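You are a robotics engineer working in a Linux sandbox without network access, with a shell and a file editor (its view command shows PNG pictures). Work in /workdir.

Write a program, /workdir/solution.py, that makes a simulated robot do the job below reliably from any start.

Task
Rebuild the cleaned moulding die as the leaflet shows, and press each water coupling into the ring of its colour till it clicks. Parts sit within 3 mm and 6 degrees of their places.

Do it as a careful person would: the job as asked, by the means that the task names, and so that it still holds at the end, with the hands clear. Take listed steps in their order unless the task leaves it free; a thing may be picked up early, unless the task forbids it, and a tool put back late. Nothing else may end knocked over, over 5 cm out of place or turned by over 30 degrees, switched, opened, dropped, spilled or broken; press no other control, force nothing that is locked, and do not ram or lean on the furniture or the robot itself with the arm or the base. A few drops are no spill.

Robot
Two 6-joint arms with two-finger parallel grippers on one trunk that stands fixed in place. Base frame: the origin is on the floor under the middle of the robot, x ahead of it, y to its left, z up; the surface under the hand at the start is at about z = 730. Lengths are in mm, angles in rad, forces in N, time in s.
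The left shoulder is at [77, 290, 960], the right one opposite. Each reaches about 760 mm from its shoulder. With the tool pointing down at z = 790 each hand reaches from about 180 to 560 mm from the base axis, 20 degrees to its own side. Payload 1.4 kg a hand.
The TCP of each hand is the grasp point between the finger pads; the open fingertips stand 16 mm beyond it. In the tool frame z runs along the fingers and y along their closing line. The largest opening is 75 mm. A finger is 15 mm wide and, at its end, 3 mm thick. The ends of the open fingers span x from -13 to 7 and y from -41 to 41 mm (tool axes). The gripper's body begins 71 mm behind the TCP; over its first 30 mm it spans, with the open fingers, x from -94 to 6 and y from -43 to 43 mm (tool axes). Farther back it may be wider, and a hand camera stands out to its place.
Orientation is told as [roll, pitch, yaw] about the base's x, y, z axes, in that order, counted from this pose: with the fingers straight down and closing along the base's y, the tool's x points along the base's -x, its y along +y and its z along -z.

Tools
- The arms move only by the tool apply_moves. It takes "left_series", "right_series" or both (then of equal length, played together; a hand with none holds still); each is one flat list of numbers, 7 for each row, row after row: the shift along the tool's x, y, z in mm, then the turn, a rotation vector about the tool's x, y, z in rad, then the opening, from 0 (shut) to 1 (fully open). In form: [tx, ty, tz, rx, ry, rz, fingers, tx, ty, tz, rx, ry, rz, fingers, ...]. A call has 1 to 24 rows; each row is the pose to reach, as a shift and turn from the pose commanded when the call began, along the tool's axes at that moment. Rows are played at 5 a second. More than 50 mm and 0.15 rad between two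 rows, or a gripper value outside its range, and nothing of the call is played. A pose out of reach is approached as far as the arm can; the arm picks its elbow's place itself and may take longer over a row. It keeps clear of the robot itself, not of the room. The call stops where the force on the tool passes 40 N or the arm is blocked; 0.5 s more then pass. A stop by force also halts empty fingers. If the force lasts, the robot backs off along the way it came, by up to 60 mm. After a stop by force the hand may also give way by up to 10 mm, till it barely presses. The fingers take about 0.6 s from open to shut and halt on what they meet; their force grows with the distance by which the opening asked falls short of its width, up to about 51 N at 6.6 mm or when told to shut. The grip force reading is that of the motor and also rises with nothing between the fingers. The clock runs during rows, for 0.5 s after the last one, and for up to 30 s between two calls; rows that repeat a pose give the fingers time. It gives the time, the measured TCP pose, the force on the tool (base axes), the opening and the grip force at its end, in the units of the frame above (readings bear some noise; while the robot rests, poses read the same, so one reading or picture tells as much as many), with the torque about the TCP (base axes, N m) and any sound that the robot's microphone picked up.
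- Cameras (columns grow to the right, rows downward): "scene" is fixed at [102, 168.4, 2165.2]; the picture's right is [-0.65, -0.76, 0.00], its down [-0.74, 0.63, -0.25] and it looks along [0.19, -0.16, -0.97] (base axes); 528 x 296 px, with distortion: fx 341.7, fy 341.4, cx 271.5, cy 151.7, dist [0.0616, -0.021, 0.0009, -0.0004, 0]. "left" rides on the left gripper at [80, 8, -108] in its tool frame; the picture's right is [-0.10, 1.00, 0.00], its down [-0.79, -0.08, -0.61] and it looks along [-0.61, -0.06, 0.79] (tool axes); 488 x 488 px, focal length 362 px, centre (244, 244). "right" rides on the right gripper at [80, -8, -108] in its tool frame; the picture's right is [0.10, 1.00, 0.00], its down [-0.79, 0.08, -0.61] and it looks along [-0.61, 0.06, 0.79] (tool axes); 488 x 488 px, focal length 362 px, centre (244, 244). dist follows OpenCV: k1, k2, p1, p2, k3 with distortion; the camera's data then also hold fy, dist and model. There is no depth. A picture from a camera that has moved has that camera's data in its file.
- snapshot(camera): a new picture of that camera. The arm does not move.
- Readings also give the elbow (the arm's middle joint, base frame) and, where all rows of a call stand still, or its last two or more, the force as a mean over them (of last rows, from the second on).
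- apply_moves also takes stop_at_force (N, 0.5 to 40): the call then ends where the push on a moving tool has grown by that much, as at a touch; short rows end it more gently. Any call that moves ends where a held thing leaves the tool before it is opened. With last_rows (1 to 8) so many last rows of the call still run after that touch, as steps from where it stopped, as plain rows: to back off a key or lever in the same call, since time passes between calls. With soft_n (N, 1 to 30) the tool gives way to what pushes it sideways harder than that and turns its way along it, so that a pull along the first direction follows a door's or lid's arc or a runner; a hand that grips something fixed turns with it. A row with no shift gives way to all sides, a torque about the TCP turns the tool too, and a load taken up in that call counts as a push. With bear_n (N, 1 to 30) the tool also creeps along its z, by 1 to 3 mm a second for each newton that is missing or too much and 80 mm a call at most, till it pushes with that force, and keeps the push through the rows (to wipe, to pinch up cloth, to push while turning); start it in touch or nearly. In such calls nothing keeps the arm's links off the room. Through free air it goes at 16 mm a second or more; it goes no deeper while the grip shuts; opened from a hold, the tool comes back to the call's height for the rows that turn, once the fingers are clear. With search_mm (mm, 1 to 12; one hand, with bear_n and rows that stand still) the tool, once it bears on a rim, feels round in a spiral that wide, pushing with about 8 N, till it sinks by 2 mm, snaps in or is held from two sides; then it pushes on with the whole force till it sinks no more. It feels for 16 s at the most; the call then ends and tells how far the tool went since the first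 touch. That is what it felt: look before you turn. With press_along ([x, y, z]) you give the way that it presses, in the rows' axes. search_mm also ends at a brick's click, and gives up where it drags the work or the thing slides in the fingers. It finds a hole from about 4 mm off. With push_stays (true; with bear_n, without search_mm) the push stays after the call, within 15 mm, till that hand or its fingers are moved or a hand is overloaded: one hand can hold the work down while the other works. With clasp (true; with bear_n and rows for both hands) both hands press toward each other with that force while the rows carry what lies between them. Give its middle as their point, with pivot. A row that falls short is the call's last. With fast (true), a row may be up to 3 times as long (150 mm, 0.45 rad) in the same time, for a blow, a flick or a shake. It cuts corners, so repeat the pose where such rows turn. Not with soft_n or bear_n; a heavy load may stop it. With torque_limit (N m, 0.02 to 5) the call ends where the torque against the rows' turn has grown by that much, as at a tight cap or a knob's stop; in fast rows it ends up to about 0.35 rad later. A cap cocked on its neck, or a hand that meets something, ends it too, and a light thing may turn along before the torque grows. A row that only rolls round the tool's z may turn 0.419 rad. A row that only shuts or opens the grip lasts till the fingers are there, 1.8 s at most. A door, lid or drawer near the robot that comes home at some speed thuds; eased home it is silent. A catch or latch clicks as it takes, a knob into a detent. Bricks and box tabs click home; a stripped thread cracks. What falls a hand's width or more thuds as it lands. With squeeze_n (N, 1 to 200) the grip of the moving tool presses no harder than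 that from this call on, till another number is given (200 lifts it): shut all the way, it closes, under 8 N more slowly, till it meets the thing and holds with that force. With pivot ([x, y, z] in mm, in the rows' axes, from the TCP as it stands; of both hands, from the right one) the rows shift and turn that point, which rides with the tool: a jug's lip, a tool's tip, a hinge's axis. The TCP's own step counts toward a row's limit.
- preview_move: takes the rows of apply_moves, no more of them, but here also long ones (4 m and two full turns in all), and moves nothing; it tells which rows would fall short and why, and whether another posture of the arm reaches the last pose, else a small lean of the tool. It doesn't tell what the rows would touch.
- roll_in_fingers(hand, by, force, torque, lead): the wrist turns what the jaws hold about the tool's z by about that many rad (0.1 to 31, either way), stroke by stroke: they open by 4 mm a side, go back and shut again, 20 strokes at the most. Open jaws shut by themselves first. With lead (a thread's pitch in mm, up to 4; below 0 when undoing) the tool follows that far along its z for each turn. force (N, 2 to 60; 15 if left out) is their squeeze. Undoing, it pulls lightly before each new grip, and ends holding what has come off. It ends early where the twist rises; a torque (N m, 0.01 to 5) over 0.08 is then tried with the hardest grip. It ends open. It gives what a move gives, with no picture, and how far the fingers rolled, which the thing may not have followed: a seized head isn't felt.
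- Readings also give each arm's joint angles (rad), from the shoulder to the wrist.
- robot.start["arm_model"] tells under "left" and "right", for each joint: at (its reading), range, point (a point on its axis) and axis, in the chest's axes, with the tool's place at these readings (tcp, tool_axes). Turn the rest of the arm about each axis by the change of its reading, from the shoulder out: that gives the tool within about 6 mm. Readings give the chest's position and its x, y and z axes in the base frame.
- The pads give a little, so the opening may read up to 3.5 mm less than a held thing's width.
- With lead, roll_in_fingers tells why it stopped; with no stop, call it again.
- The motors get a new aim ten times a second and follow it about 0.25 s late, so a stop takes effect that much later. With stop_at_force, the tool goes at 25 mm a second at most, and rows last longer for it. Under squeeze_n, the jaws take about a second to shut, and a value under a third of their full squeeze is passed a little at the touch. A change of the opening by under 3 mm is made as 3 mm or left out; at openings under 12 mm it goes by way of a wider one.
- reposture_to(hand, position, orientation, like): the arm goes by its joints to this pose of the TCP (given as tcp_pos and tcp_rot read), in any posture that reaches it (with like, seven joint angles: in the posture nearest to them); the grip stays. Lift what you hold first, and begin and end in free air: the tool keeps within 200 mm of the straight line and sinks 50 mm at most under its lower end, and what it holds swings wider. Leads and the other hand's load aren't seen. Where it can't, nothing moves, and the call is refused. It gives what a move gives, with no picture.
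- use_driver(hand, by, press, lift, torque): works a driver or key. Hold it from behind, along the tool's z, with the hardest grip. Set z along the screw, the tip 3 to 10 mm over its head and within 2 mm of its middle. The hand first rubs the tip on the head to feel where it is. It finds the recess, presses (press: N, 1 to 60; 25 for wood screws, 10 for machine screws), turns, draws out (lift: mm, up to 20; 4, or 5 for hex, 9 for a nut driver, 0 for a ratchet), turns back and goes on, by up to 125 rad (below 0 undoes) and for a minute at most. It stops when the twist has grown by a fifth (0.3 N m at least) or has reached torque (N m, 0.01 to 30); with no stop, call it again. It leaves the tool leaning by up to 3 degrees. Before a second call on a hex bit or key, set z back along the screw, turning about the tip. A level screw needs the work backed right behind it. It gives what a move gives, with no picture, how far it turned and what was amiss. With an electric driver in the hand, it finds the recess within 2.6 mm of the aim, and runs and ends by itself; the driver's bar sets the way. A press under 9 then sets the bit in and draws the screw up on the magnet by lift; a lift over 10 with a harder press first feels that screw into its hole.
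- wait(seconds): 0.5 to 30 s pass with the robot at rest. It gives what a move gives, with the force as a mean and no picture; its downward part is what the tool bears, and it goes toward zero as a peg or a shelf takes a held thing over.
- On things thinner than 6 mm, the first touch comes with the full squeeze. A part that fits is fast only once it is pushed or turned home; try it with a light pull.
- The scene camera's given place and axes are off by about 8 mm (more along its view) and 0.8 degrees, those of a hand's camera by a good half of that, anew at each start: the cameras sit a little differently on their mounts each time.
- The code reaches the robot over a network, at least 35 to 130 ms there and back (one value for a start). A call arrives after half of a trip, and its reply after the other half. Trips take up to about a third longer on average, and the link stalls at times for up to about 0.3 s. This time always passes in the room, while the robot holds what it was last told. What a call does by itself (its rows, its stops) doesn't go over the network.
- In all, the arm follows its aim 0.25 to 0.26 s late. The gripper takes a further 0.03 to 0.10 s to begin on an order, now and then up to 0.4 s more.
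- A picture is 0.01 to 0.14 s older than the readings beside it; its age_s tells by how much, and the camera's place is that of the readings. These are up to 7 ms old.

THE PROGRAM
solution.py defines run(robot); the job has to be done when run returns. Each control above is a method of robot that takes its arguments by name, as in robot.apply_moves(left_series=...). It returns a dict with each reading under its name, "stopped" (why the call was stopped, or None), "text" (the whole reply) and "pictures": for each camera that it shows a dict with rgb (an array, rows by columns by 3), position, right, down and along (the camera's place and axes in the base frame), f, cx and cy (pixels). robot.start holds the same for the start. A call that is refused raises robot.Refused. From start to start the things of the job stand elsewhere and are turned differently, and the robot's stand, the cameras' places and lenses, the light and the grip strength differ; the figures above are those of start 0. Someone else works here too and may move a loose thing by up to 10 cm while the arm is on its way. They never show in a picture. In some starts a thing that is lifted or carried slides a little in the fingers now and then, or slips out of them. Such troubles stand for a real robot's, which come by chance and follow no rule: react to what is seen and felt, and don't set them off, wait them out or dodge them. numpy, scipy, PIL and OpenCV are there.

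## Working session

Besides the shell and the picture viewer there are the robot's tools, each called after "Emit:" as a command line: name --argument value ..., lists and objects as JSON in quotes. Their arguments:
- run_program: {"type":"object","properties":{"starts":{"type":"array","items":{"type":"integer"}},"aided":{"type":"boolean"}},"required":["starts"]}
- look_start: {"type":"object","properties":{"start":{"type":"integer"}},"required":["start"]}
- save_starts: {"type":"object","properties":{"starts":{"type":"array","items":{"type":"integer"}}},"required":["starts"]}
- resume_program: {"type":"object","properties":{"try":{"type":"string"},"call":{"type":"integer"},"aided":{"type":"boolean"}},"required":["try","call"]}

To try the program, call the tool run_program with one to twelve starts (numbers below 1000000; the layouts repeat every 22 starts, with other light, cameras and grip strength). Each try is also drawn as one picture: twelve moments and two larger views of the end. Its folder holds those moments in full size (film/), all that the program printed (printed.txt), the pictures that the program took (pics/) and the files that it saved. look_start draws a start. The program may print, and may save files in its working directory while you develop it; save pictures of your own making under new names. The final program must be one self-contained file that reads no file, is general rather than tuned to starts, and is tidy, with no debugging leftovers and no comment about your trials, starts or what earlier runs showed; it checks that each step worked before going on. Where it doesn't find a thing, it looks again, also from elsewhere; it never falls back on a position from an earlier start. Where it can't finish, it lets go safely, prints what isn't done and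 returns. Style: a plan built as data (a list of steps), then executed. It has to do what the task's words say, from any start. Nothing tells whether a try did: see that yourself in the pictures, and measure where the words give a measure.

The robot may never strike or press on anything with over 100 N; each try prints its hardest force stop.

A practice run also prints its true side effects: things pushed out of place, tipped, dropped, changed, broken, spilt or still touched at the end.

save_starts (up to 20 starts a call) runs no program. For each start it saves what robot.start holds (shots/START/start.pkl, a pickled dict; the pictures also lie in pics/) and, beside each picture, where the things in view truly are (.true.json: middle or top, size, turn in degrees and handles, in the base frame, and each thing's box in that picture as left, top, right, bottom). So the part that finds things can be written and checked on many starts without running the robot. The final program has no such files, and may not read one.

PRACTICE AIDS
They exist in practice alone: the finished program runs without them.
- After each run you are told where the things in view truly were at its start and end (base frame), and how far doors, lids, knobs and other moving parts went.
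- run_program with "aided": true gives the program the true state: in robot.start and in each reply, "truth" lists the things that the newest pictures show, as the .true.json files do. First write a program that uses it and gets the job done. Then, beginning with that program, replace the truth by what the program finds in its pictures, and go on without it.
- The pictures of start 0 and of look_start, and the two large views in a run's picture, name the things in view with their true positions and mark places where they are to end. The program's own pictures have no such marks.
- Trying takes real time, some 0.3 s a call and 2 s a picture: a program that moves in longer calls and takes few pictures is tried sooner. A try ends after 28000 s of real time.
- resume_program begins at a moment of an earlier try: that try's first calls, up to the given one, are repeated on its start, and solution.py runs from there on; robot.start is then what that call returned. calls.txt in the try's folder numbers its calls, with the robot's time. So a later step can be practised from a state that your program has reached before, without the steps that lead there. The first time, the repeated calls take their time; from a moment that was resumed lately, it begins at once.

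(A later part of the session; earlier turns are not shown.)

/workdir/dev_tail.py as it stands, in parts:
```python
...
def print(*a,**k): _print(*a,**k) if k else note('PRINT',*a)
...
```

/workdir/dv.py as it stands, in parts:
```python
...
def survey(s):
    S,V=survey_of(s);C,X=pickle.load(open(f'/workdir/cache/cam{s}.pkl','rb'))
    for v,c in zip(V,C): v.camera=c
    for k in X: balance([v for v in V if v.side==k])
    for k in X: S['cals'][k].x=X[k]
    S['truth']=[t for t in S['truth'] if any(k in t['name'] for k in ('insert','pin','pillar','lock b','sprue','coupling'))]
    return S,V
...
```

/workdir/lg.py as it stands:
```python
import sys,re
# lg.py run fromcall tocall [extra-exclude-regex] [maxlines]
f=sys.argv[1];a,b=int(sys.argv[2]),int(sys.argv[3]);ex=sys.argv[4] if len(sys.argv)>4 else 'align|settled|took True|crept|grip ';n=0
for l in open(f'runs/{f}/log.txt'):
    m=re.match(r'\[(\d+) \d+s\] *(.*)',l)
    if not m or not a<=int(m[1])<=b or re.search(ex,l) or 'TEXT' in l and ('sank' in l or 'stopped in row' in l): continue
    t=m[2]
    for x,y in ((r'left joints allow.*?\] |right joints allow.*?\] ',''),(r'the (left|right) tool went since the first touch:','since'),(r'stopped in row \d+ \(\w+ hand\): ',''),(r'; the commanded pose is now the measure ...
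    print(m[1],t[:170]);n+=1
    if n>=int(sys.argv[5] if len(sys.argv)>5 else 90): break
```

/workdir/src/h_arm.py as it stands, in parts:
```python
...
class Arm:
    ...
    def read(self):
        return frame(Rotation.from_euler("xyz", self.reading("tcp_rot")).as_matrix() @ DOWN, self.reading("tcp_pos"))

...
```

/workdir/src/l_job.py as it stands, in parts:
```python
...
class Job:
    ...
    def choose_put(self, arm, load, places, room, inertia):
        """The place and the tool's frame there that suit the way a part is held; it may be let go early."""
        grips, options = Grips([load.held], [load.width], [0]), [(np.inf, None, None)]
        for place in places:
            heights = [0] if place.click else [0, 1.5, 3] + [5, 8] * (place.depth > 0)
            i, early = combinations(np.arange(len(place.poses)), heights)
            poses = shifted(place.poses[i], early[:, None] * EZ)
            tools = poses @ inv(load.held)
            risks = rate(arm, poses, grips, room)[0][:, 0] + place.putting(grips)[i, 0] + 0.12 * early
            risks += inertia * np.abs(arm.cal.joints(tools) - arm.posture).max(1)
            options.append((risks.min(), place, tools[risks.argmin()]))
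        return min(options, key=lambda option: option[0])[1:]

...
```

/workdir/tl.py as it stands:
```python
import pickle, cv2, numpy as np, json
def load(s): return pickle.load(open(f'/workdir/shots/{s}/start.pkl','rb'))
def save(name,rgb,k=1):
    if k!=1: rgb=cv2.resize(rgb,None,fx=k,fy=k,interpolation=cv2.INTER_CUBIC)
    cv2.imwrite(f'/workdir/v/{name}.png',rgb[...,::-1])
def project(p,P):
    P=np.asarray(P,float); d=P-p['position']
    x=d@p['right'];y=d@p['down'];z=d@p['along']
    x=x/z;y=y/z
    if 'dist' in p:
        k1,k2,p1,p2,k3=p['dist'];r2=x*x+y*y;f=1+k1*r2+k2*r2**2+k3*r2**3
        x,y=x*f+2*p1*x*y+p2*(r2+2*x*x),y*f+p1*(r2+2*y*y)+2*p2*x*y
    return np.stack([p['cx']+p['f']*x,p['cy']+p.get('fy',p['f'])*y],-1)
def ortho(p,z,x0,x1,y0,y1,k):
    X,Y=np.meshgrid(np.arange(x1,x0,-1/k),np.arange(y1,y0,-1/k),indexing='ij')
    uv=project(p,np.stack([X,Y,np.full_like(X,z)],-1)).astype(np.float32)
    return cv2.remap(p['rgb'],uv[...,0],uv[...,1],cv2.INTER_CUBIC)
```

```bash
cd /workdir && sed -i 's/heights = \[0\] if place.click else \[0, 1.5, 3\] + \[5, 8\] \* (place.depth > 0)/heights = [0] if place.click else [0, 1.5, 3, 5, 8] if place.depth else [0, 1.5, 3]/' src/l_job.py && grep -n "heights = \[0\]" src/l_job.py; python3 -c "
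import cv2,numpy as np
a=cv2.imread('runs/024_start4/sheet0.jpg')[:320];b=cv2.imread('runs/024_start7/sheet0.jpg')[:640]
cv2.imwrite('v/a.png',np.vstack([a,b]))"; python3 lg.py 024_start7 0 900 'align|settled|took True|crept|grip |bear' 60
```

```text
202:            heights = [0] if place.click else [0, 1.5, 3, 5, 8] if place.depth else [0, 1.5, 3]
149 found 20 [] real 170
149 STEP 0 copper insert 0 60 real 170
149 TAKE copper insert [8.9 425.6 -20.7] up0.97 left risk 0.87 lean +0.06 roll +0.16 w44+9 held [5 0 21] -> [0 60 -1] 1
156 fit see 0.77 d [-1.5 0.7 0] at [7.3 426.2 -20.7] ERR [1.2 1.2 0.3] tilt 15/15
178 fit hand 0.64 d [-0.6 0 0] at [4.3 0 19] ERR [1 0 -0.6] tilt 0/0
183 fit hand 0.64 d [0 0 0] at [4.3 0 19] ERR [1.5 0 -1.5] tilt 0/1
183 brought [0 60 -1] lean +0.27 early 0
195 enter [0.6 -1.4] depth 15.7 F [1.7 -0.6 -2.5]
199 fit see 0.67 d [0.2 -0.5 -0.6] at [0.2 59.5 -1.6] ERR [0.5 0.2 -0.6] tilt 1/0
199 RESULT True
199 STEP 1 steel insert 0 0 real 246
199 TAKE steel insert [99.2 301.1 -19.9] up1.00 left risk 0.92 lean +0.26 roll -0.00 w44+9 held [5 0 21] -> [0 0 -1] 1
204 fit see 0.90 d [1 1.7 -0.6] at [100.2 302.7 -20.5] ERR [1.9 1 -0.5] tilt 1/0
222 fit hand 0.77 d [0.4 0 0.1] at [4.7 0 21.3] ERR [2.3 -0.3 -1.9] tilt 0/1
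225 fit hand 0.77 d [0.1 0 -0.1] at [4.8 0 21.2] ERR [1.4 -0.3 -1.5] tilt 0/1
225 brought [0 0 -1] lean +0.26 early 0
251 enter [1.4 -0.7] depth 16.3 F [0.7 -0.8 -3.5]
255 fit see 0.93 d [0.2 0.2 -0.5] at [0.2 0.2 -1.5] ERR [0.2 0.2 -0.5] tilt 0/0
255 RESULT True
255 STEP 2 brass insert 0 -60 real 311
255 TAKE brass insert [135.5 381.2 -20.7] up0.97 left risk 2.57 lean +0.56 roll -0.14 w44+9 held [-3 0 8.5] -> [-125 -90 -20] 1
255 NO ROUTE [131.9 388.6 9.6]
255 took
255 TAKE brass insert [135.5 381.2 -20.7] up0.97 left risk 2.86 lean +0.63 roll +0.22 w44+9 held [-7 0 13.5] -> [-125 -90 -20] 1
255 NO ROUTE [133.3 366.1 10.1]
255 took
445 RESULT
445 STEP 3 shortP -12 -60 real 561
445 TAKE shortP [-48.1 416 -18.5] up1.00 left risk 0.77 lean -0.26 roll +0.00 w12+9 held [1.3 0 10.3] -> [-12 -60 15.5] 1
452 fit see 0.82 d [-0.1 0.8 0.1] at [-48.2 416.9 -18.4] ERR [0.9 -0.1 0.6] tilt 0/0
473 fit hand 0.84 d [0.3 0 -0.1] at [1.8 0 10.1] ERR [0.7 -0.6 -2.3] tilt 0/1
477 fit hand 0.86 d [0.2 0 -0.2] at [1.9 -0.1 9.9] ERR [0.9 0.2 -1.5] tilt 0/1
477 brought [-12 -60 15.5] lean -0.25 early 0
483 enter [0.5 0.1] depth 14 F [-1.2 1.3 1.8]
487 fit see 0.18 d [-0.3 0.2 8.3] at [-12.3 -59.8 23.8] ERR [0.1 0.3 23.8] tilt 0/0
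512 SEARCHED shortP [-12 -60 15.5] new [] missing ['shortP']
512 TAKE shortP [59 198 -18.5] up1.00 left risk 0.78 lean -0.26 roll +0.00 w12+9 held [0.4 0 12] -> [-12 -60 15.5] 1
516 fit see 0.70 d [0.2 -0.4 0.1] at [59.3 197.5 -18.4] ERR [-0.5 -0.2 0.6] tilt 0/0
536 fit hand 0.87 d [-1.1 0.2 -0.9] at [0.4 0.2 9.5] ERR [-1.1 0.1 1.4] tilt 0/1
539 fit hand 0.84 d [0 0 -0.1] at [0.4 0.2 9.4] ERR [-0.2 -0.3 1.9] tilt 0/1
539 brought [-12 -60 15.5] lean -0.26 early 0
546 enter [-1.1 1.2] depth 19.5 F [-0.5 1 0.1]
550 fit see 0.29 d [-0.4 0 3.2] at [-12.4 -60 18.7] ERR [5.4 7 28.7] tilt 0/90
577 SEARCHED shortP [-12 -60 15.5] new [] missing ['shortP', 'shortP']
577 TAKE shortP [-117.4 474.1 -37] up0.00 left risk 4.46 lean +0.00 roll +0.00 w33+9 held [0.5 0 13.2] -> [-125 150 -29] 0
581 fit see 0.54 d [0.1 -0.3 0.1] at [-117.3 473.8 -36.9] ERR [-0.2 0.2 0.1] tilt 90/90
609 SEARCHED shortP [-117.4 474.1 -37] new [('shortP', [-118, 474.6, -37], 0, 0.69)] missing ['shortP', 'shortP']
609 took
609 TAKE shortP [-118 474.6 -37] up0.00 left risk 4.46 lean +0.00 roll +0.00 w33+9 held [0.5 0 13.2] -> [-125 150 -29] 0
613 fit see 0.76 d [0.7 0.7 0.1] at [-117.3 475.3 -36.9] ERR [1.2 0.6 0.1] tilt 90/90
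631 fit hand 0.61 d [-0.7 -0.1 -0.5] at [-0.6 -0.1 12.8] ERR [1.1 -0.8 -0.4] tilt 90/91
633 brought [-125 150 -29] lean -0.00 early 0
642 fit see 0.66 d [-1.1 0.5 0.1] at [-126.1 150.5 -28.9] ERR [0.1 -0.5 0.1] tilt 90/90
642 TAKE shortP [-126.1 150.5 -28.9] up-0.00 left risk 3.37 lean -0.52 roll +0.00 w12+9 held [0.9 0 13.4] -> [-56 -54 16.5] 1
646 fit see 0.59 d [-0.1 1.1 0.1] at [-126.2 151.6 -28.8] ERR [0.5 0.3 0.2] tilt 90/90
664 PRINT left arm: the held thing left the tool
699 SEARCHED shortP [-79.2 27 60] new [('shortP', [-89, 42.3, -29.1], 0, 0.61)] missing ['shortP', 'shortP']
893 RESULT
893 STEP 4 shortP -12 0 real 1138
```

View /workdir/v/a.png

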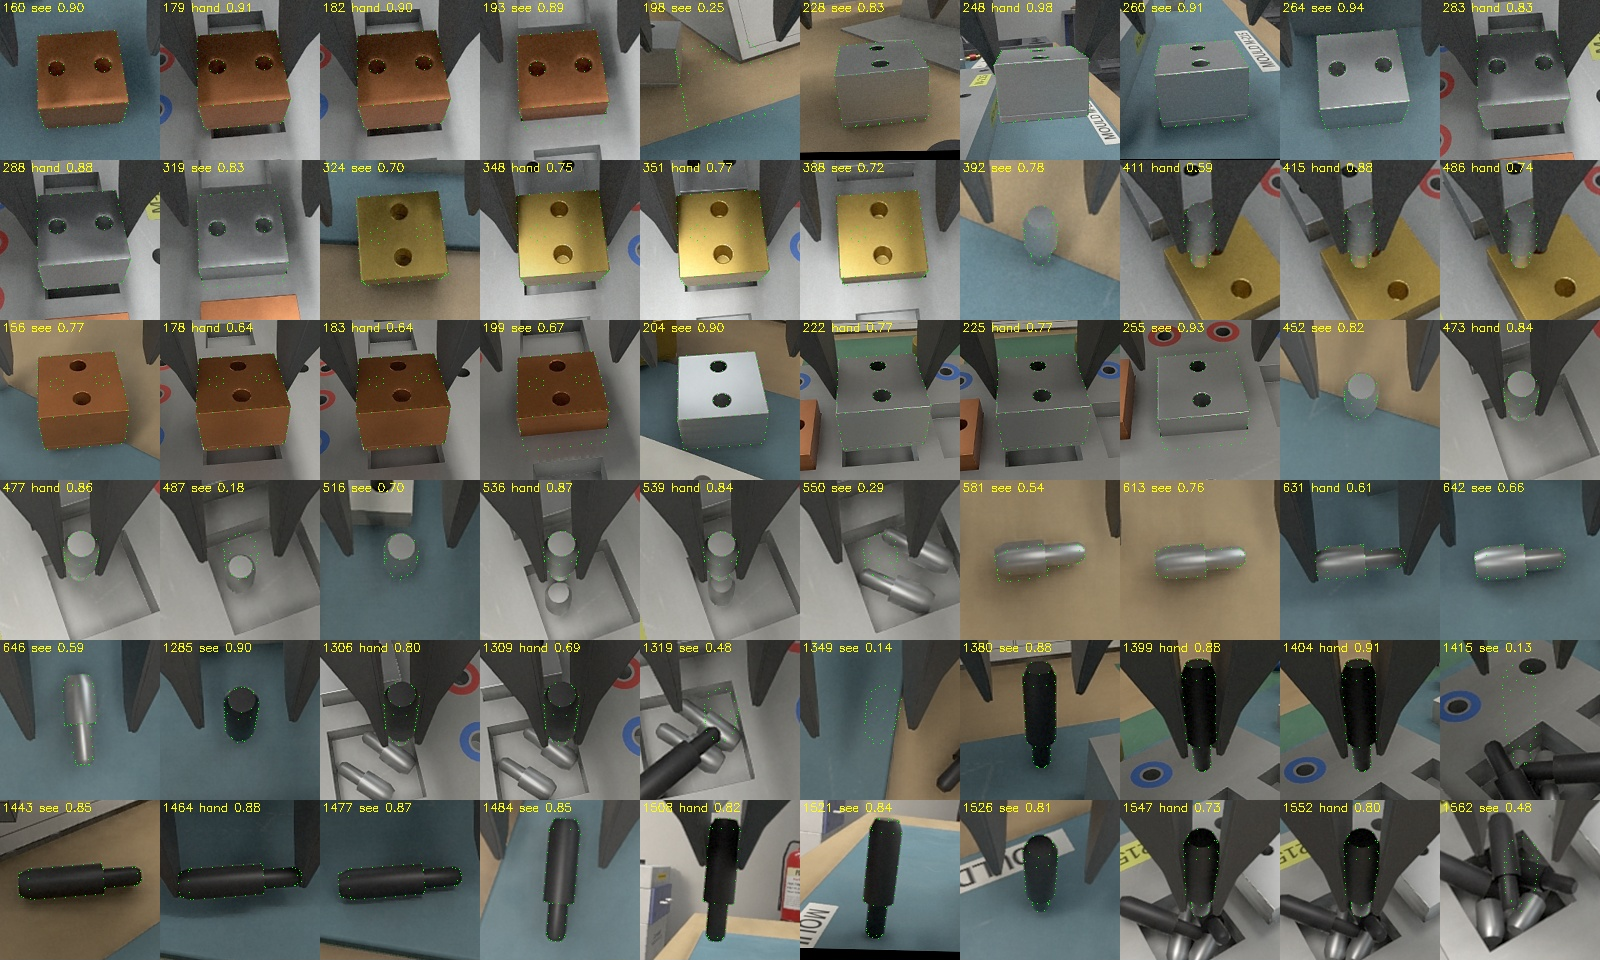

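```bash
cd /workdir && grep "STEP" runs/024_start3/log.txt | cut -c1-70; python3 lg.py 024_start3 330 1500 'align|settled|took True|crept|grip |bear' 75
```

```text
[154 195s] STEP 0 copper insert 0 60 real 208
[195 282s] STEP 1 steel insert 0 0 real 270
[235 340s] STEP 2 brass insert 0 -60 real 323
[314 477s] STEP 3 short core pin -12 -60 real 454
[1650 2540s] STEP 4 short core pin -12 0 real 2628
[1911 2927s] STEP 5 short core pin -12 60 real 2926
[2118 3240s] STEP 6 tall core pin 12 -60 real 3146
[2172 3326s] STEP 7 tall core pin 12 0 real 3215
[2227 3402s] STEP 8 tall core pin 12 60 real 3276
[2773 4166s] STEP 9 lock block 0 108 real 3963
[2836 4272s] STEP 10 lock block 0 -108 real 4045
[2906 4399s] STEP 11 sprue bush -54 0 real 4160
346 SEARCHED shortP [-32.8 428 -26.5] new [('shortP', [-33.2, 428.1, -26.5], 1, 0.67)] missing []
346 took
346 TAKE shortP [-33.2 428.1 -26.5] up1.00 left risk 1.32 lean -0.39 roll +0.00 w12+9 held [-3.7 0 17.7] -> [-12.1 -59.8 15.5] 1
350 fit see 0.80 d [-0.7 -0.4 0.1] at [-33.9 427.7 -26.4] ERR [-0.1 1 0.6] tilt 0/0
371 fit hand 0.59 d [0.1 0 0.1] at [-3.4 0 17.8] ERR [-0.4 0.1 -0.7] tilt 0/0
374 fit hand 0.78 d [0.1 0.1 0] at [-3.3 0 17.8] ERR [-0.2 0.2 -0.3] tilt 0/1
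374 brought [-12.1 -59.8 15.5] lean -0.38 early 0
382 enter [-0.3 -1.1] depth 14.4 F [2.1 -1.1 3.1]
386 fit see 0.44 d [-0.4 -0.1 -1.7] at [-12.5 -59.9 13.8] ERR [0.2 -0.4 -1.2] tilt 0/0
412 SEARCHED shortP [-12.1 -59.8 15.5] new [] missing ['shortP']
412 TAKE shortP [54.2 185 -18.5] up1.00 left risk 1.32 lean -0.39 roll -0.00 w12+9 held [-3.7 0 17.7] -> [-12.1 -59.8 15.5] 1
416 fit see 0.74 d [-0.4 -0.3 0] at [53.8 184.7 -18.4] ERR [-0.3 0.1 0.6] tilt 0/0
435 fit hand 0.73 d [0.3 -0.1 0.2] at [-3.3 -0.1 16.7] ERR [-0.6 -0.6 -1] tilt 1/1
440 fit hand 0.78 d [0 0 0] at [-3.2 -0.1 16.7] ERR [-0.8 0 -0.1] tilt 1/1
440 brought [-12.1 -59.8 15.5] lean -0.38 early 0
442 PRINT the shortP does not go in
447 fit hand 0.67 d [0 -0.1 0] at [-3.2 -0.1 16.7] ERR [-0.4 -0.1 -1.1] tilt 1/0
452 fit hand 0.70 d [0 0 0] at [-3.2 -0.1 16.7] ERR [-1.1 0.2 -0.2] tilt 1/1
452 brought [-12.1 -59.8 15.5] lean -0.38 early 0
453 PRINT the shortP does not go in
458 fit hand 0.68 d [0.1 0.2 -0.1] at [-3.1 0.1 16.6] ERR [0.1 0.1 -0.8] tilt 0/2
461 fit hand 0.70 d [0.1 0.1 0] at [-3 0.2 16.6] ERR [-0.6 0.3 -0.7] tilt 0/1
461 brought [50 230 -17.5] lean -0.37 early 0
467 enter [-0.7 -0.9] depth 12.2 F [-0.3 0.6 2.7]
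471 fit see 0.47 d [-0.7 -0.1 -1.9] at [49.3 229.9 -19.4] ERR [0 -0.3 -1.4] tilt 0/0
498 SEARCHED shortP [50 230 -17.5] new [('shortP', [49.6, 230.2, -17.2], 1, 0.73)] missing ['shortP']
498 TAKE shortP [20.2 369.3 -18.5] up1.00 left risk 1.32 lean -0.39 roll -0.00 w12+9 held [-3.7 0 17.7] -> [-12.1 -59.8 15.5] 1
502 fit see 0.57 d [0 -0.2 0] at [20.2 369.1 -18.4] ERR [0.1 -0.2 0.6] tilt 0/0
521 fit hand 0.49 d [0 0 -0.1] at [-3.5 0 17.1] ERR [-0.5 0.4 -0.8] tilt 1/1
526 fit hand 0.57 d [0 -0.1 0] at [-3.4 -0.1 17.1] ERR [-0.7 0 -0.9] tilt 1/0
526 brought [-12.1 -59.8 15.5] lean -0.39 early 0
528 PRINT the shortP does not go in
533 fit hand 0.43 d [0 -0.1 -0.1] at [-3.5 -0.1 17.1] ERR [-0.1 -0.1 -1.7] tilt 1/1
538 fit hand 0.62 d [0 -0.1 0] at [-3.4 -0.1 17.1] ERR [-0.6 -0.2 -0.9] tilt 1/1
538 brought [-12.1 -59.8 15.5] lean -0.39 early 0
540 PRINT the shortP does not go in
546 fit hand 0.52 d [-0.1 0.1 -0.2] at [-3.5 0 16.9] ERR [0 0 -0.3] tilt 0/1
550 fit hand 0.43 d [-0.1 0.1 -0.2] at [-3.5 -0.1 16.9] ERR [-0.1 -0.5 -0.2] tilt 0/1
550 brought [50 290 -17.5] lean -0.39 early 0
556 enter [0.3 -0.3] depth 12.1 F [0.7 0.2 2]
560 fit see 0.62 d [0 -0.1 -0.1] at [50 289.9 -17.6] ERR [-0.1 0 0.4] tilt 0/0
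560 TAKE shortP [50 289.9 -17.6] up1.00 left risk 1.34 lean -0.40 roll -0.00 w12+9 held [-5 0 17.9] -> [-12.1 -59.8 15.5] 1
563 fit see 0.76 d [-0.2 -0.2 0.1] at [49.7 289.6 -17.6] ERR [-0.4 0.3 0.4] tilt 0/0
582 fit hand 0.50 d [-0.4 -0.1 -0.3] at [-4.8 -0.1 17.4] ERR [-0.7 0.3 -1.6] tilt 1/1
587 fit hand 0.55 d [-0.4 0 -0.3] at [-4.8 0 17.4] ERR [-0.6 0.1 -0.7] tilt 1/0
587 brought [-12.1 -59.8 15.5] lean -0.39 early 0
589 PRINT the shortP does not go in
594 fit hand 0.65 d [-0.4 0 -0.3] at [-4.8 0 17.4] ERR [-0.1 0.5 -0.8] tilt 0/0
599 fit hand 0.60 d [0 0 0] at [-4.7 -0.1 17.4] ERR [-0.8 0.1 -0.7] tilt 1/0
599 brought [-12.1 -59.8 15.5] lean -0.39 early 0
601 PRINT the shortP does not go in
607 fit hand 0.53 d [-0.1 0.1 -0.2] at [-4.8 0 17.2] ERR [-0.5 -0.7 -0.1] tilt 0/1
610 fit hand 0.53 d [0.1 0.2 0] at [-4.6 0.1 17.4] ERR [-0.6 0.2 0.3] tilt 0/1
610 brought [50 290 -17.5] lean -0.39 early 0
616 enter [0.3 0.3] depth 12.4 F [-0.4 -0.6 1.7]
620 fit see 0.61 d [-0.1 -0.2 -0.7] at [49.9 289.8 -18.2] ERR [0.1 -0.9 -0.2] tilt 0/0
620 TAKE shortP [49.6 230.2 -17.2] up1.00 left risk 1.35 lean -0.39 roll +0.00 w12+9 held [-3.7 0 17.7] -> [-12.1 -59.8 15.5] 1
625 fit see 0.64 d [-0.6 0.3 0] at [49 230.5 -17.2] ERR [-0.5 -0.1 0.8] tilt 0/0
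644 fit hand 0.43 d [1.1 -0.1 0.7] at [-2.2 -0.1 17.6] ERR [-0.4 0.5 -0.8] tilt 1/1
649 fit hand 0.34 d [1.2 0 0.7] at [-2.1 0 17.6] ERR [-0.6 0.1 -0.1] tilt 0/1
649 brought [-12.1 -59.8 15.5] lean -0.39 early 0
650 PRINT the shortP does not go in
655 fit hand 0.37 d [1.1 0.2 0.7] at [-2.2 0.2 17.6] ERR [-0.1 -0.2 0] tilt 0/1
660 fit hand 0.34 d [1.1 0 0.7] at [-2.2 0 17.6] ERR [0.3 -0.4 -1] tilt 1/1
660 brought [-12.1 -59.8 15.5] lean -0.39 early 0
661 PRINT the shortP does not go in
666 fit hand 0.39 d [1 -0.1 0.6] at [-2.3 -0.1 17.5] ERR [-0.6 -0.4 -0.1] tilt 0/0
670 fit hand 0.36 d [1 -0.1 0.6] at [-2.4 -0.1 17.5] ERR [-0.1 0.1 0.6] tilt 0/0
670 brought [50 230 -17.5] lean -0.39 early 0
676 enter [0.8 -0.7] depth 10.8 F [-0.3 0.5 1.6]
680 fit see 0.49 d [0.5 0 -0.3] at [50.5 230 -17.8] ERR [-0.2 0.5 0.2] tilt 0/0
706 SEARCHED shortP [50 230 -17.5] new [('shortP', [50.6, 230.1, -17.3], 1, 0.76)] missing ['shortP']
706 TAKE shortP [50.6 230.1 -17.3] up1.00 left risk 1.35 lean -0.39 roll -0.00 w12+9 held [-3.7 0 17.7] -> [-12.1 -59.8 15.5] 1
711 fit see 0.61 d [-0.7 0.3 0] at [49.9 230.4 -17.3] ERR [-0.3 -0.2 0.7] tilt 0/0
729 fit hand 0.37 d [1.1 0.1 0.7] at [-3.3 0.1 16.6] ERR [-0.5 0.7 -0.3] tilt 1/1
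```

```bash
cd /workdir && grep "STEP [89]" runs/024_start1/log.txt | cut -c1-70; grep "STEP [56]" runs/024_start10/log.txt | cut -c1-70
```

```text
[968 1405s] STEP 8 tall core pin 12 60 real 1350
[1162 1683s] STEP 9 lock block 0 108 real 1579
[362 540s] STEP 5 short core pin -12 60 real 496
[959 1596s] STEP 6 tall core pin 12 -60 real 1460
```

```bash
cd /workdir && python3 lg.py 024_start1 968 1162 'align|settled|took True|crept|bear' 40; echo; python3 lg.py 024_start10 362 959 'align|settled|took True|crept|bear' 50;  python3 -c "
import cv2,numpy as np
a=cv2.imread('runs/024_start3/sheet0.jpg')[160:800]
cv2.imwrite('v/a.png',a)"
```

```text
968 fit see 0.72 d [0.2 0.4 -1.4] at [12.5 0.4 21.1] ERR [0.8 -0.3 -0.9] tilt 0/0
968 RESULT True
968 STEP 8 tallP 12 60 real 1350
1162 RESULT
1162 STEP 9 lock block 0 108 real 1579
1162 TAKE lock block [29.7 -411.3 -20.1] up1.00 right risk 0.98 lean +0.26 roll +0.00 w32+9 held [1 0 21] -> [0 108 -0.1] 1

362 SEARCHED shortP [-12.1 0 15.5] new [('shortP', [-11.8, 0.2, 15.1], 1, 0.53)] missing []
362 RESULT True
362 STEP 5 shortP -12 60 real 496
362 TAKE shortP [-209.3 370.1 -37] up0.03 left risk 4.81 lean -0.29 roll +0.00 w12+9 held [-3.4 0 12.2] -> [-125 150 -29] 0
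366 fit see 0.56 d [-0.4 1 0] at [-209.7 371.1 -36.9] ERR [1.5 0.7 0.1] tilt 88/90
381 grip 0 gap 11 N 53.7 miss [0 -0.2 -1.2]
388 fit hand 0.57 d [0.5 0.2 0.2] at [-3.4 0.2 13.5] ERR [1 -0.9 -1.2] tilt 90/92
390 brought [-125 150 -29] lean -0.26 early 0
397 grip 22 gap 22 N 0.1 miss [-1.5 0 -1.1]
399 fit see 0.53 d [-2.7 -1.4 0] at [-127.7 148.6 -29] ERR [-0.3 -0.4 0] tilt 90/90
426 SEARCHED shortP [-125 150 -29] new [('shortP', [-127.1, 148.3, -28.8], -0.02, 0.57)] missing []
426 TAKE shortP [-127.1 148.3 -28.8] up-0.02 left risk 3.49 lean -0.54 roll +0.00 w12+9 held [0.9 0 13.4] -> [-56 54 16.5] 1
430 fit see 0.45 d [0.6 -1.3 0] at [-126.5 147 -28.7] ERR [1.4 2 0.3] tilt 91/90
457 SEARCHED shortP [-127.1 148.3 -28.8] new [('shortP', [-127.4, 148.5, -28.8], -0.02, 0.61)] missing []
457 took
457 TAKE shortP [-127.4 148.5 -28.8] up-0.02 left risk 3.49 lean -0.54 roll +0.00 w12+9 held [0.9 0 13.4] -> [-56 54 16.5] 1
461 fit see 0.52 d [0.5 -0.8 0] at [-126.9 147.7 -28.7] ERR [1 1.4 0.3] tilt 91/90
490 SEARCHED shortP [-127.4 148.5 -28.8] new [('shortP', [-127.4, 148.6, -28.9], 0, 0.59)] missing []
490 took
490 TAKE shortP [-127.4 148.6 -28.9] up-0.00 left risk 3.50 lean -0.53 roll +0.00 w12+9 held [0.9 0 13.4] -> [-56 54 16.5] 1
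493 fit see 0.49 d [-0.2 -1.2 0.1] at [-127.6 147.4 -28.9] ERR [1.4 0.8 0.1] tilt 90/90
522 SEARCHED shortP [-127.4 148.6 -28.9] new [('shortP', [-127.4, 148.4, -28.8], -0.01, 0.59)] missing []
522 took
522 TAKE shortP [-127.4 148.4 -28.8] up-0.01 left risk 3.49 lean -0.54 roll +0.00 w12+9 held [0.9 0 13.4] -> [-56 54 16.5] 1
525 fit see 0.44 d [0 -0.6 0] at [-127.4 147.8 -28.9] ERR [1 0.9 0.1] tilt 91/90
552 SEARCHED shortP [-127.4 148.4 -28.8] new [('shortP', [-127.4, 148.4, -28.8], -0.02, 0.62)] missing []
552 took
552 TAKE shortP [-127.4 148.4 -28.8] up-0.02 left risk 3.49 lean -0.54 roll +0.00 w12+9 held [0.9 0 13.4] -> [-56 54 16.5] 1
556 fit see 0.52 d [0.6 -0.5 0] at [-126.9 147.9 -28.8] ERR [0.8 1.4 0.2] tilt 91/90
583 SEARCHED shortP [-127.4 148.4 -28.8] new [('shortP', [-127.5, 148.5, -28.8], -0.02, 0.61)] missing []
583 took
583 TAKE shortP [-127.5 148.5 -28.8] up-0.02 left risk 3.49 lean -0.54 roll +0.00 w12+9 held [0.9 0 13.4] -> [-56 54 16.5] 1
587 fit see 0.42 d [0.3 -0.5 0] at [-127.1 148 -28.8] ERR [0.7 1.1 0.2] tilt 91/90
614 SEARCHED shortP [-127.5 148.5 -28.8] new [('shortP', [-127.4, 148.5, -28.8], -0.01, 0.63)] missing []
614 took
614 TAKE shortP [-127.4 148.5 -28.8] up-0.01 left risk 3.49 lean -0.54 roll +0.00 w12+9 held [0.9 0 13.4] -> [-56 54 16.5] 1
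618 fit see 0.46 d [0 -1 0] at [-127.5 147.5 -28.8] ERR [1.3 0.9 0.2] tilt 91/90
645 SEARCHED shortP [-127.4 148.5 -28.8] new [('shortP', [-127.4, 148.5, -28.7], -0.02, 0.61)] missing []
645 took
645 TAKE shortP [-127.4 148.5 -28.7] up-0.02 left risk 3.49 lean -0.55 roll +0.00 w12+9 held [0.9 0 13.4] -> [-56 54 16.5] 1
649 fit see 0.48 d [0.3 -0.6 0] at [-127.1 148 -28.7] ERR [0.8 1.2 0.3] tilt 91/90
676 SEARCHED shortP [-127.4 148.5 -28.7] new [('shortP', [-127.5, 148.6, -28.7], -0.02, 0.61)] missing []
676 took
676 TAKE shortP [-127.5 148.6 -28.7] up-0.02 left risk 3.48 lean -0.55 roll +0.00 w12+9 held [0.9 0 13.4] -> [-56 54 16.5] 1
680 fit see 0.47 d [0.2 -0.5 0] at [-127.3 148.1 -28.7] ERR [0.7 0.9 0.3] tilt 91/90
707 SEARCHED shortP [-127.5 148.6 -28.7] new [('shortP', [-127.4, 148.5, -28.9], -0.01, 0.61)] missing []
707 took
707 TAKE shortP [-127.4 148.5 -28.9] up-0.01 left risk 3.50 lean -0.53 roll +0.00 w12+9 held [0.9 0 13.4] -> [-56 54 16.5] 1
711 fit see 0.51 d [0.4 -0.3 0.1] at [-127 148.2 -28.8] ERR [0.5 1.2 0.2] tilt 90/90
738 SEARCHED shortP [-127.4 148.5 -28.9] new [('shortP', [-127.4, 148.6, -28.8], -0.02, 0.63)] missing []
```

View /workdir/v/a.png

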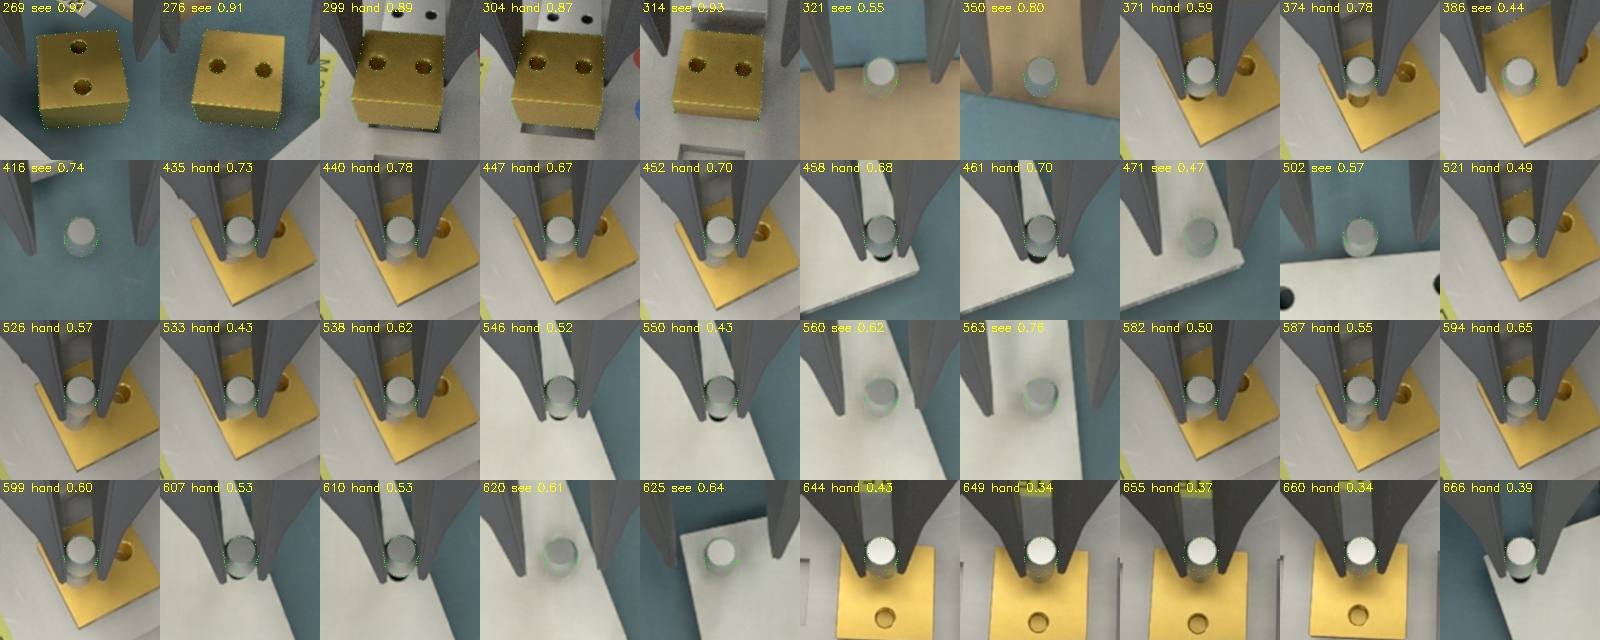

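```bash
cd /workdir && ls runs/024_start1 | head -30; head -c 600 runs/024_start1/calls.txt; python3 lg.py 024_start1 0 968 'align|settled|took True|crept|bear|grip|fit |brought|enter' 60; cat > t10.py <<'E'
exec(open('dv.py').read())
S,V=survey(1)
for t in S['truth']:
    if 'tall' in t['name']: print(t['name'],t['p'],t['centre'],t['tilt'])
R=pickle.load(open('runs/024_start1/recs.pkl','rb'))
last=None
for r in R:
    far=[(t['centre']) for t in r['truth'] or [] if 'tall' in t['name'] and t['centre'][0]>560]
    if far and far!=last: print(r['pic'],far);last=far
E
ulimit -v 2500000; python3 t10.py
```

```text
calls.txt
ck0_154.pkl
ck10_1203.pkl
ck11_1241.pkl
ck12_1278.pkl
ck1_257.pkl
ck2_295.pkl
ck3_340.pkl
ck4_459.pkl
ck5_528.pkl
ck6_567.pkl
ck7_635.pkl
ck8_968.pkl
ck9_1162.pkl
film
film.png
log.txt
pics
printed.txt
recs.pkl
sheet0.jpg
sheet1.jpg
solution.py
1 0.2 s preview_move
2 3.1 s apply_moves
3 3.2 s preview_move
4 6.4 s apply_moves
5 6.4 s snapshot
6 6.7 s preview_move
7 8.7 s apply_moves
8 10.4 s apply_moves
9 10.4 s snapshot
10 10.7 s preview_move
11 12.4 s apply_moves
12 14.6 s apply_moves
13 14.6 s snapshot
14 14.8 s preview_move
15 16.6 s apply_moves
16 19.2 s apply_moves
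17 19.2 s snapshot
18 19.4 s preview_move
19 21.3 s apply_moves
20 23.7 s apply_moves
21 23.7 s snapshot
22 23.9 s preview_move
23 26.0 s apply_moves
24 28.4 s apply_moves
25 28.4 s snapshot
26 28.6 s preview_move
27 30.6 s apply_moves
28 32.8 s apply_moves
29 32.8 s 154 found 20 [('tallP', [-172, 428, -19], 0.61)] real 214
154 STEP 0 copper insert 0 60 real 214
154 TAKE copper insert [111 259.1 -19.9] up1.00 left risk 0.82 lean +0.26 roll -0.00 w44+9 held [5 0 21] -> [0 60 -1] 1
183 PRINT left arm: the held thing left the tool
213 SEARCHED copper insert [10.1 214.6 77] new [('copper insert', [38.5, 201.4, -10.2], 0.83, 0.68), ('tallP', [-5.3, 196.3, -28.7], 0, 0.67)] missing []
213 TAKE copper insert [38.5 201.4 -10.2] up0.83 left risk 0.85 lean -0.33 roll -0.00 w44+9 held [5 0 21] -> [0 60 -1] 1
257 RESULT True
257 STEP 1 steel insert 0 0 real 350
257 TAKE steel insert [47.2 406 -19.9] up1.00 left risk 0.83 lean +0.27 roll +0.00 w44+9 held [5 0 21] -> [0 0 -1] 1
295 RESULT True
295 STEP 2 brass insert 0 -60 real 398
295 TAKE brass insert [-99.8 289.9 -19.9] up1.00 left risk 1.53 lean +0.52 roll +0.00 w44+9 held [9 0 21] -> [0 -60 -1] 1
340 RESULT True
340 STEP 3 shortP -12 -60 real 456
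340 TAKE shortP [-86.9 417.9 -18.5] up1.00 left risk 0.90 lean -0.13 roll +0.00 w12+9 held [-0.5 0 17.4] -> [-12 -60.2 15.5] 1
383 TAKE shortP [-12.6 -60.2 17.8] up1.00 right risk 0.82 lean +0.00 roll +0.00 w12+9 held [0.5 0 17.5] -> [-12 -60.2 15.5] 1
459 RESULT True
459 STEP 4 shortP -12 0 real 584
459 TAKE shortP [-166 387 -18.5] up1.00 left risk 0.83 lean -0.00 roll -0.00 w12+9 held [0.5 0 17.5] -> [-11.7 -0.1 15.5] 1
528 RESULT True
528 STEP 5 shortP -12 60 real 659
528 TAKE shortP [127 103.8 -18.5] up1.00 left risk 1.01 lean -0.26 roll -0.00 w12+9 held [-2.3 0 18.1] -> [-11.8 60.1 15.5] 1
567 RESULT True
567 STEP 6 tallP 12 -60 real 699
567 TAKE tallP [-172 428.1 -19.5] up1.00 left risk 1.00 lean -0.24 roll +0.00 w12+9 held [-1.4 0 20.4] -> [12 -60.2 22.5] 1
635 RESULT True
635 STEP 7 tallP 12 0 real 791
635 TAKE tallP [-16.5 390.9 -11.5] up1.00 left risk 0.75 lean +0.26 roll -0.00 w12+9 held [1.5 0 13.9] -> [12.3 -0.1 22.5] 1
657 PRINT left arm: the held thing left the tool
685 NO ROUTE [102.5 248.8 66.7]
685 SEARCHED tallP [46.2 254.5 64.2] new [] missing ['tallP']
685 TAKE tallP [-5.3 196.3 -28.7] up-0.00 left risk 4.20 lean -0.00 roll +0.00 w12+9 held [8 0 11.5] -> [-125 150 -29] 0
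718 TAKE tallP [-124.3 147.8 -29.1] up-0.01 left risk 3.08 lean -0.53 roll +0.00 w12+9 held [13.1 0 20.5] -> [-150 -90 -11.5] 1
744 PRINT left arm: the held thing left the tool
775 SEARCHED tallP [-149.9 -87 63.2] new [('tallP', [-149.2, -113.1, -28.6], -0.02, 0.75)] missing ['tallP']
775 TAKE tallP [-149.2 -113.1 -28.6] up-0.02 right risk 3.47 lean -0.54 roll +0.00 w12+6 held [13.1 0 18.8] -> [-150 90 -11.5] 1
811 PRINT right arm: the held thing left the tool
845 SEARCHED tallP [-146.9 93.5 4.9] new [('tallP', [-150.3, 119.3, -28.9], 0, 0.76)] missing ['tallP']
845 TAKE tallP [-150.3 119.3 -28.9] up-0.00 left risk 4.12 lean +0.00 roll -0.00 w47+9 held [0.5 0 13.2] -> [-125 150 -29] 0
884 TAKE tallP [-122.3 148.9 -29.1] up0.00 left risk 3.07 lean -0.52 roll +0.00 w12+9 held [13.1 0 20.5] -> [-150 -90 -11.5] 1
924 TAKE tallP [-150.6 -93.4 -11.3] up1.00 right risk 0.71 lean -0.01 roll +0.00 w12+9 held [0.5 0 11.5] -> [12.3 -0.1 22.5] 1
968 RESULT True
968 STEP 8 tallP 12 60 real 1350
tall core pin [ 24. 210. -12.] [452.0, 180.0, 761.0] 0
tall core pin [-172.  428.  -20.] [256.0, 398.0, 753.0] 0
tall core pin [-17. 391. -12.] [411.0, 361.0, 761.0] 0
1166 [[762.0, 303.0, 736.0]]
```

```bash
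cd /workdir && for d in runs/01[6-9]_* runs/02*; do n=$(grep -c "TAKE" $d/log.txt); k=$(grep -c "PRINT.*\(left the tool\|is empty\)" $d/log.txt); echo -n "$(basename $d):$k/$n  "; done; echo; for s in 0 5 17 3 4 7 10; do grep -A40 "PRINT.*\(left the tool\|is empty\)" runs/024_start$s/log.txt | grep -A0 "PRINT.*left the\|is empty\|SEARCHED" | grep -A1 PRINT | grep -v "^--" | cut -c1-220 | sed "s/^/$s /"; done; cat sig.txt | head -c 300
```

```text
016_start0:0/0  016_start1:0/0  016_start2:0/0  016_start3:0/0  016_start5:0/0  016_start6:0/0  017_start0:0/0  017_start1:7/91  017_start2:0/37  017_start3:0/189  017_start5:3/106  017_start6:2/102  018_start0:0/2  018_start1:0/2  018_start15:0/2  018_start18:0/1  018_start19:0/3  018_start2:0/1  018_start3:0/1  018_start4:0/4  019_start0:/  019_start1:/  019_start2:/  019_start3:/  020_start18:0/0  021_start18:0/0  022_start18:0/0  023_start18:0/1  024_start0:2/18  024_start1:4/21  024_start10:0/33  024_start17:0/15  024_start3:0/34  024_start4:0/26  024_start5:1/19  024_start7:1/21  
0 [178 248s] PRINT left arm: stopped in row 4 (left hand): the held thing left the tool
0 [316 431s] PRINT left arm: stopped in row 3 (left hand): the held thing left the tool
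5 [628 926s] PRINT left arm: stopped in row 5 (left hand): the held thing left the tool
7 [664 995s] PRINT left arm: stopped in row 10 (left hand): the held thing left the tool
SIG={(246.6, -479.4, 965.7): 0, (289.6, -421.1, 965.1): 1, (291.6, -417.1, 961.6): 2, (261.0, -466.6, 964.6): 3, (286.5, -423.9, 963.4): 4, (349.8, -180.5, 966.0): 5, (273.2, -445.6, 964.8): 6, (283.3, -433.7, 991.8): 7, (334.0, -210.4, 966.3): 8, (289.1, -422.3, 989.1): 9, (319.6, -92.3, 966.0): 10grep: runs/019_start0/log.txt: No such file or directory
grep: runs/019_start0/log.txt: No such file or directory
grep: runs/019_start1/log.txt: No such file or directory
grep: runs/019_start1/log.txt: No such file or directory
grep: runs/019_start2/log.txt: No such file or directory
grep: runs/019_start2/log.txt: No such file or directory
grep: runs/019_start3/log.txt: No such file or directory
grep: runs/019_start3/log.txt: No such file or directory
```

```bash
cd /workdir && cat > t11.py <<'E'
exec(open('dv.py').read())
from PIL import Image
import json,collections
# per-edge match rates from good close-up fits
acc=collections.defaultdict(lambda:collections.defaultdict(lambda:[0,0]))
for d in sorted(_g.glob('runs/01[6-9]_*')+_g.glob('runs/02*')):
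    try: R=pickle.load(open(d+'/recs.pkl','rb'))
    except Exception as e: continue
    pics={int(p.split('/')[-1].split('_')[0]):p for p in _g.glob(d+'/pics/*.png')}
    print(d,len(R),len(pics),list(pics.values())[:2],R[0]['pic'] if R else '')
E
python3 t11.py | tail -12; ls runs/024_start0/pics | head
```

```text
runs/020_start18 0 86 ['runs/020_start18/pics/213_right.png', 'runs/020_start18/pics/221_right.png'] 
runs/021_start18 0 1 ['runs/021_start18/pics/187_right.png'] 
runs/022_start18 0 1 ['runs/022_start18/pics/187_right.png'] 
runs/023_start18 8 9 ['runs/023_start18/pics/191_right.png', 'runs/023_start18/pics/256_right.png'] 161
runs/024_start0 62 115 ['runs/024_start0/pics/265_left.png', 'runs/024_start0/pics/371_left.png'] 161
runs/024_start1 68 182 ['runs/024_start1/pics/088_left.png', 'runs/024_start1/pics/687_left.png'] 161
runs/024_start10 72 257 ['runs/024_start10/pics/627_left.png', 'runs/024_start10/pics/1394_right.png'] 150
runs/024_start17 55 94 ['runs/024_start17/pics/664_left.png', 'runs/024_start17/pics/727_right.png'] 157
runs/024_start3 190 456 ['runs/024_start3/pics/1301_left.png', 'runs/024_start3/pics/493_left.png'] 161
runs/024_start4 171 217 ['runs/024_start4/pics/136_right.png', 'runs/024_start4/pics/088_left.png'] 160
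runs/024_start5 69 143 ['runs/024_start5/pics/088_left.png', 'runs/024_start5/pics/139_right.png'] 163
runs/024_start7 59 490 ['runs/024_start7/pics/136_right.png', 'runs/024_start7/pics/1088_left.png'] 156
000_left.json
000_left.png
000_right.json
000_right.png
000_scene.json
000_scene.png
006_left.json
006_left.png
010_left.json
010_left.png
```

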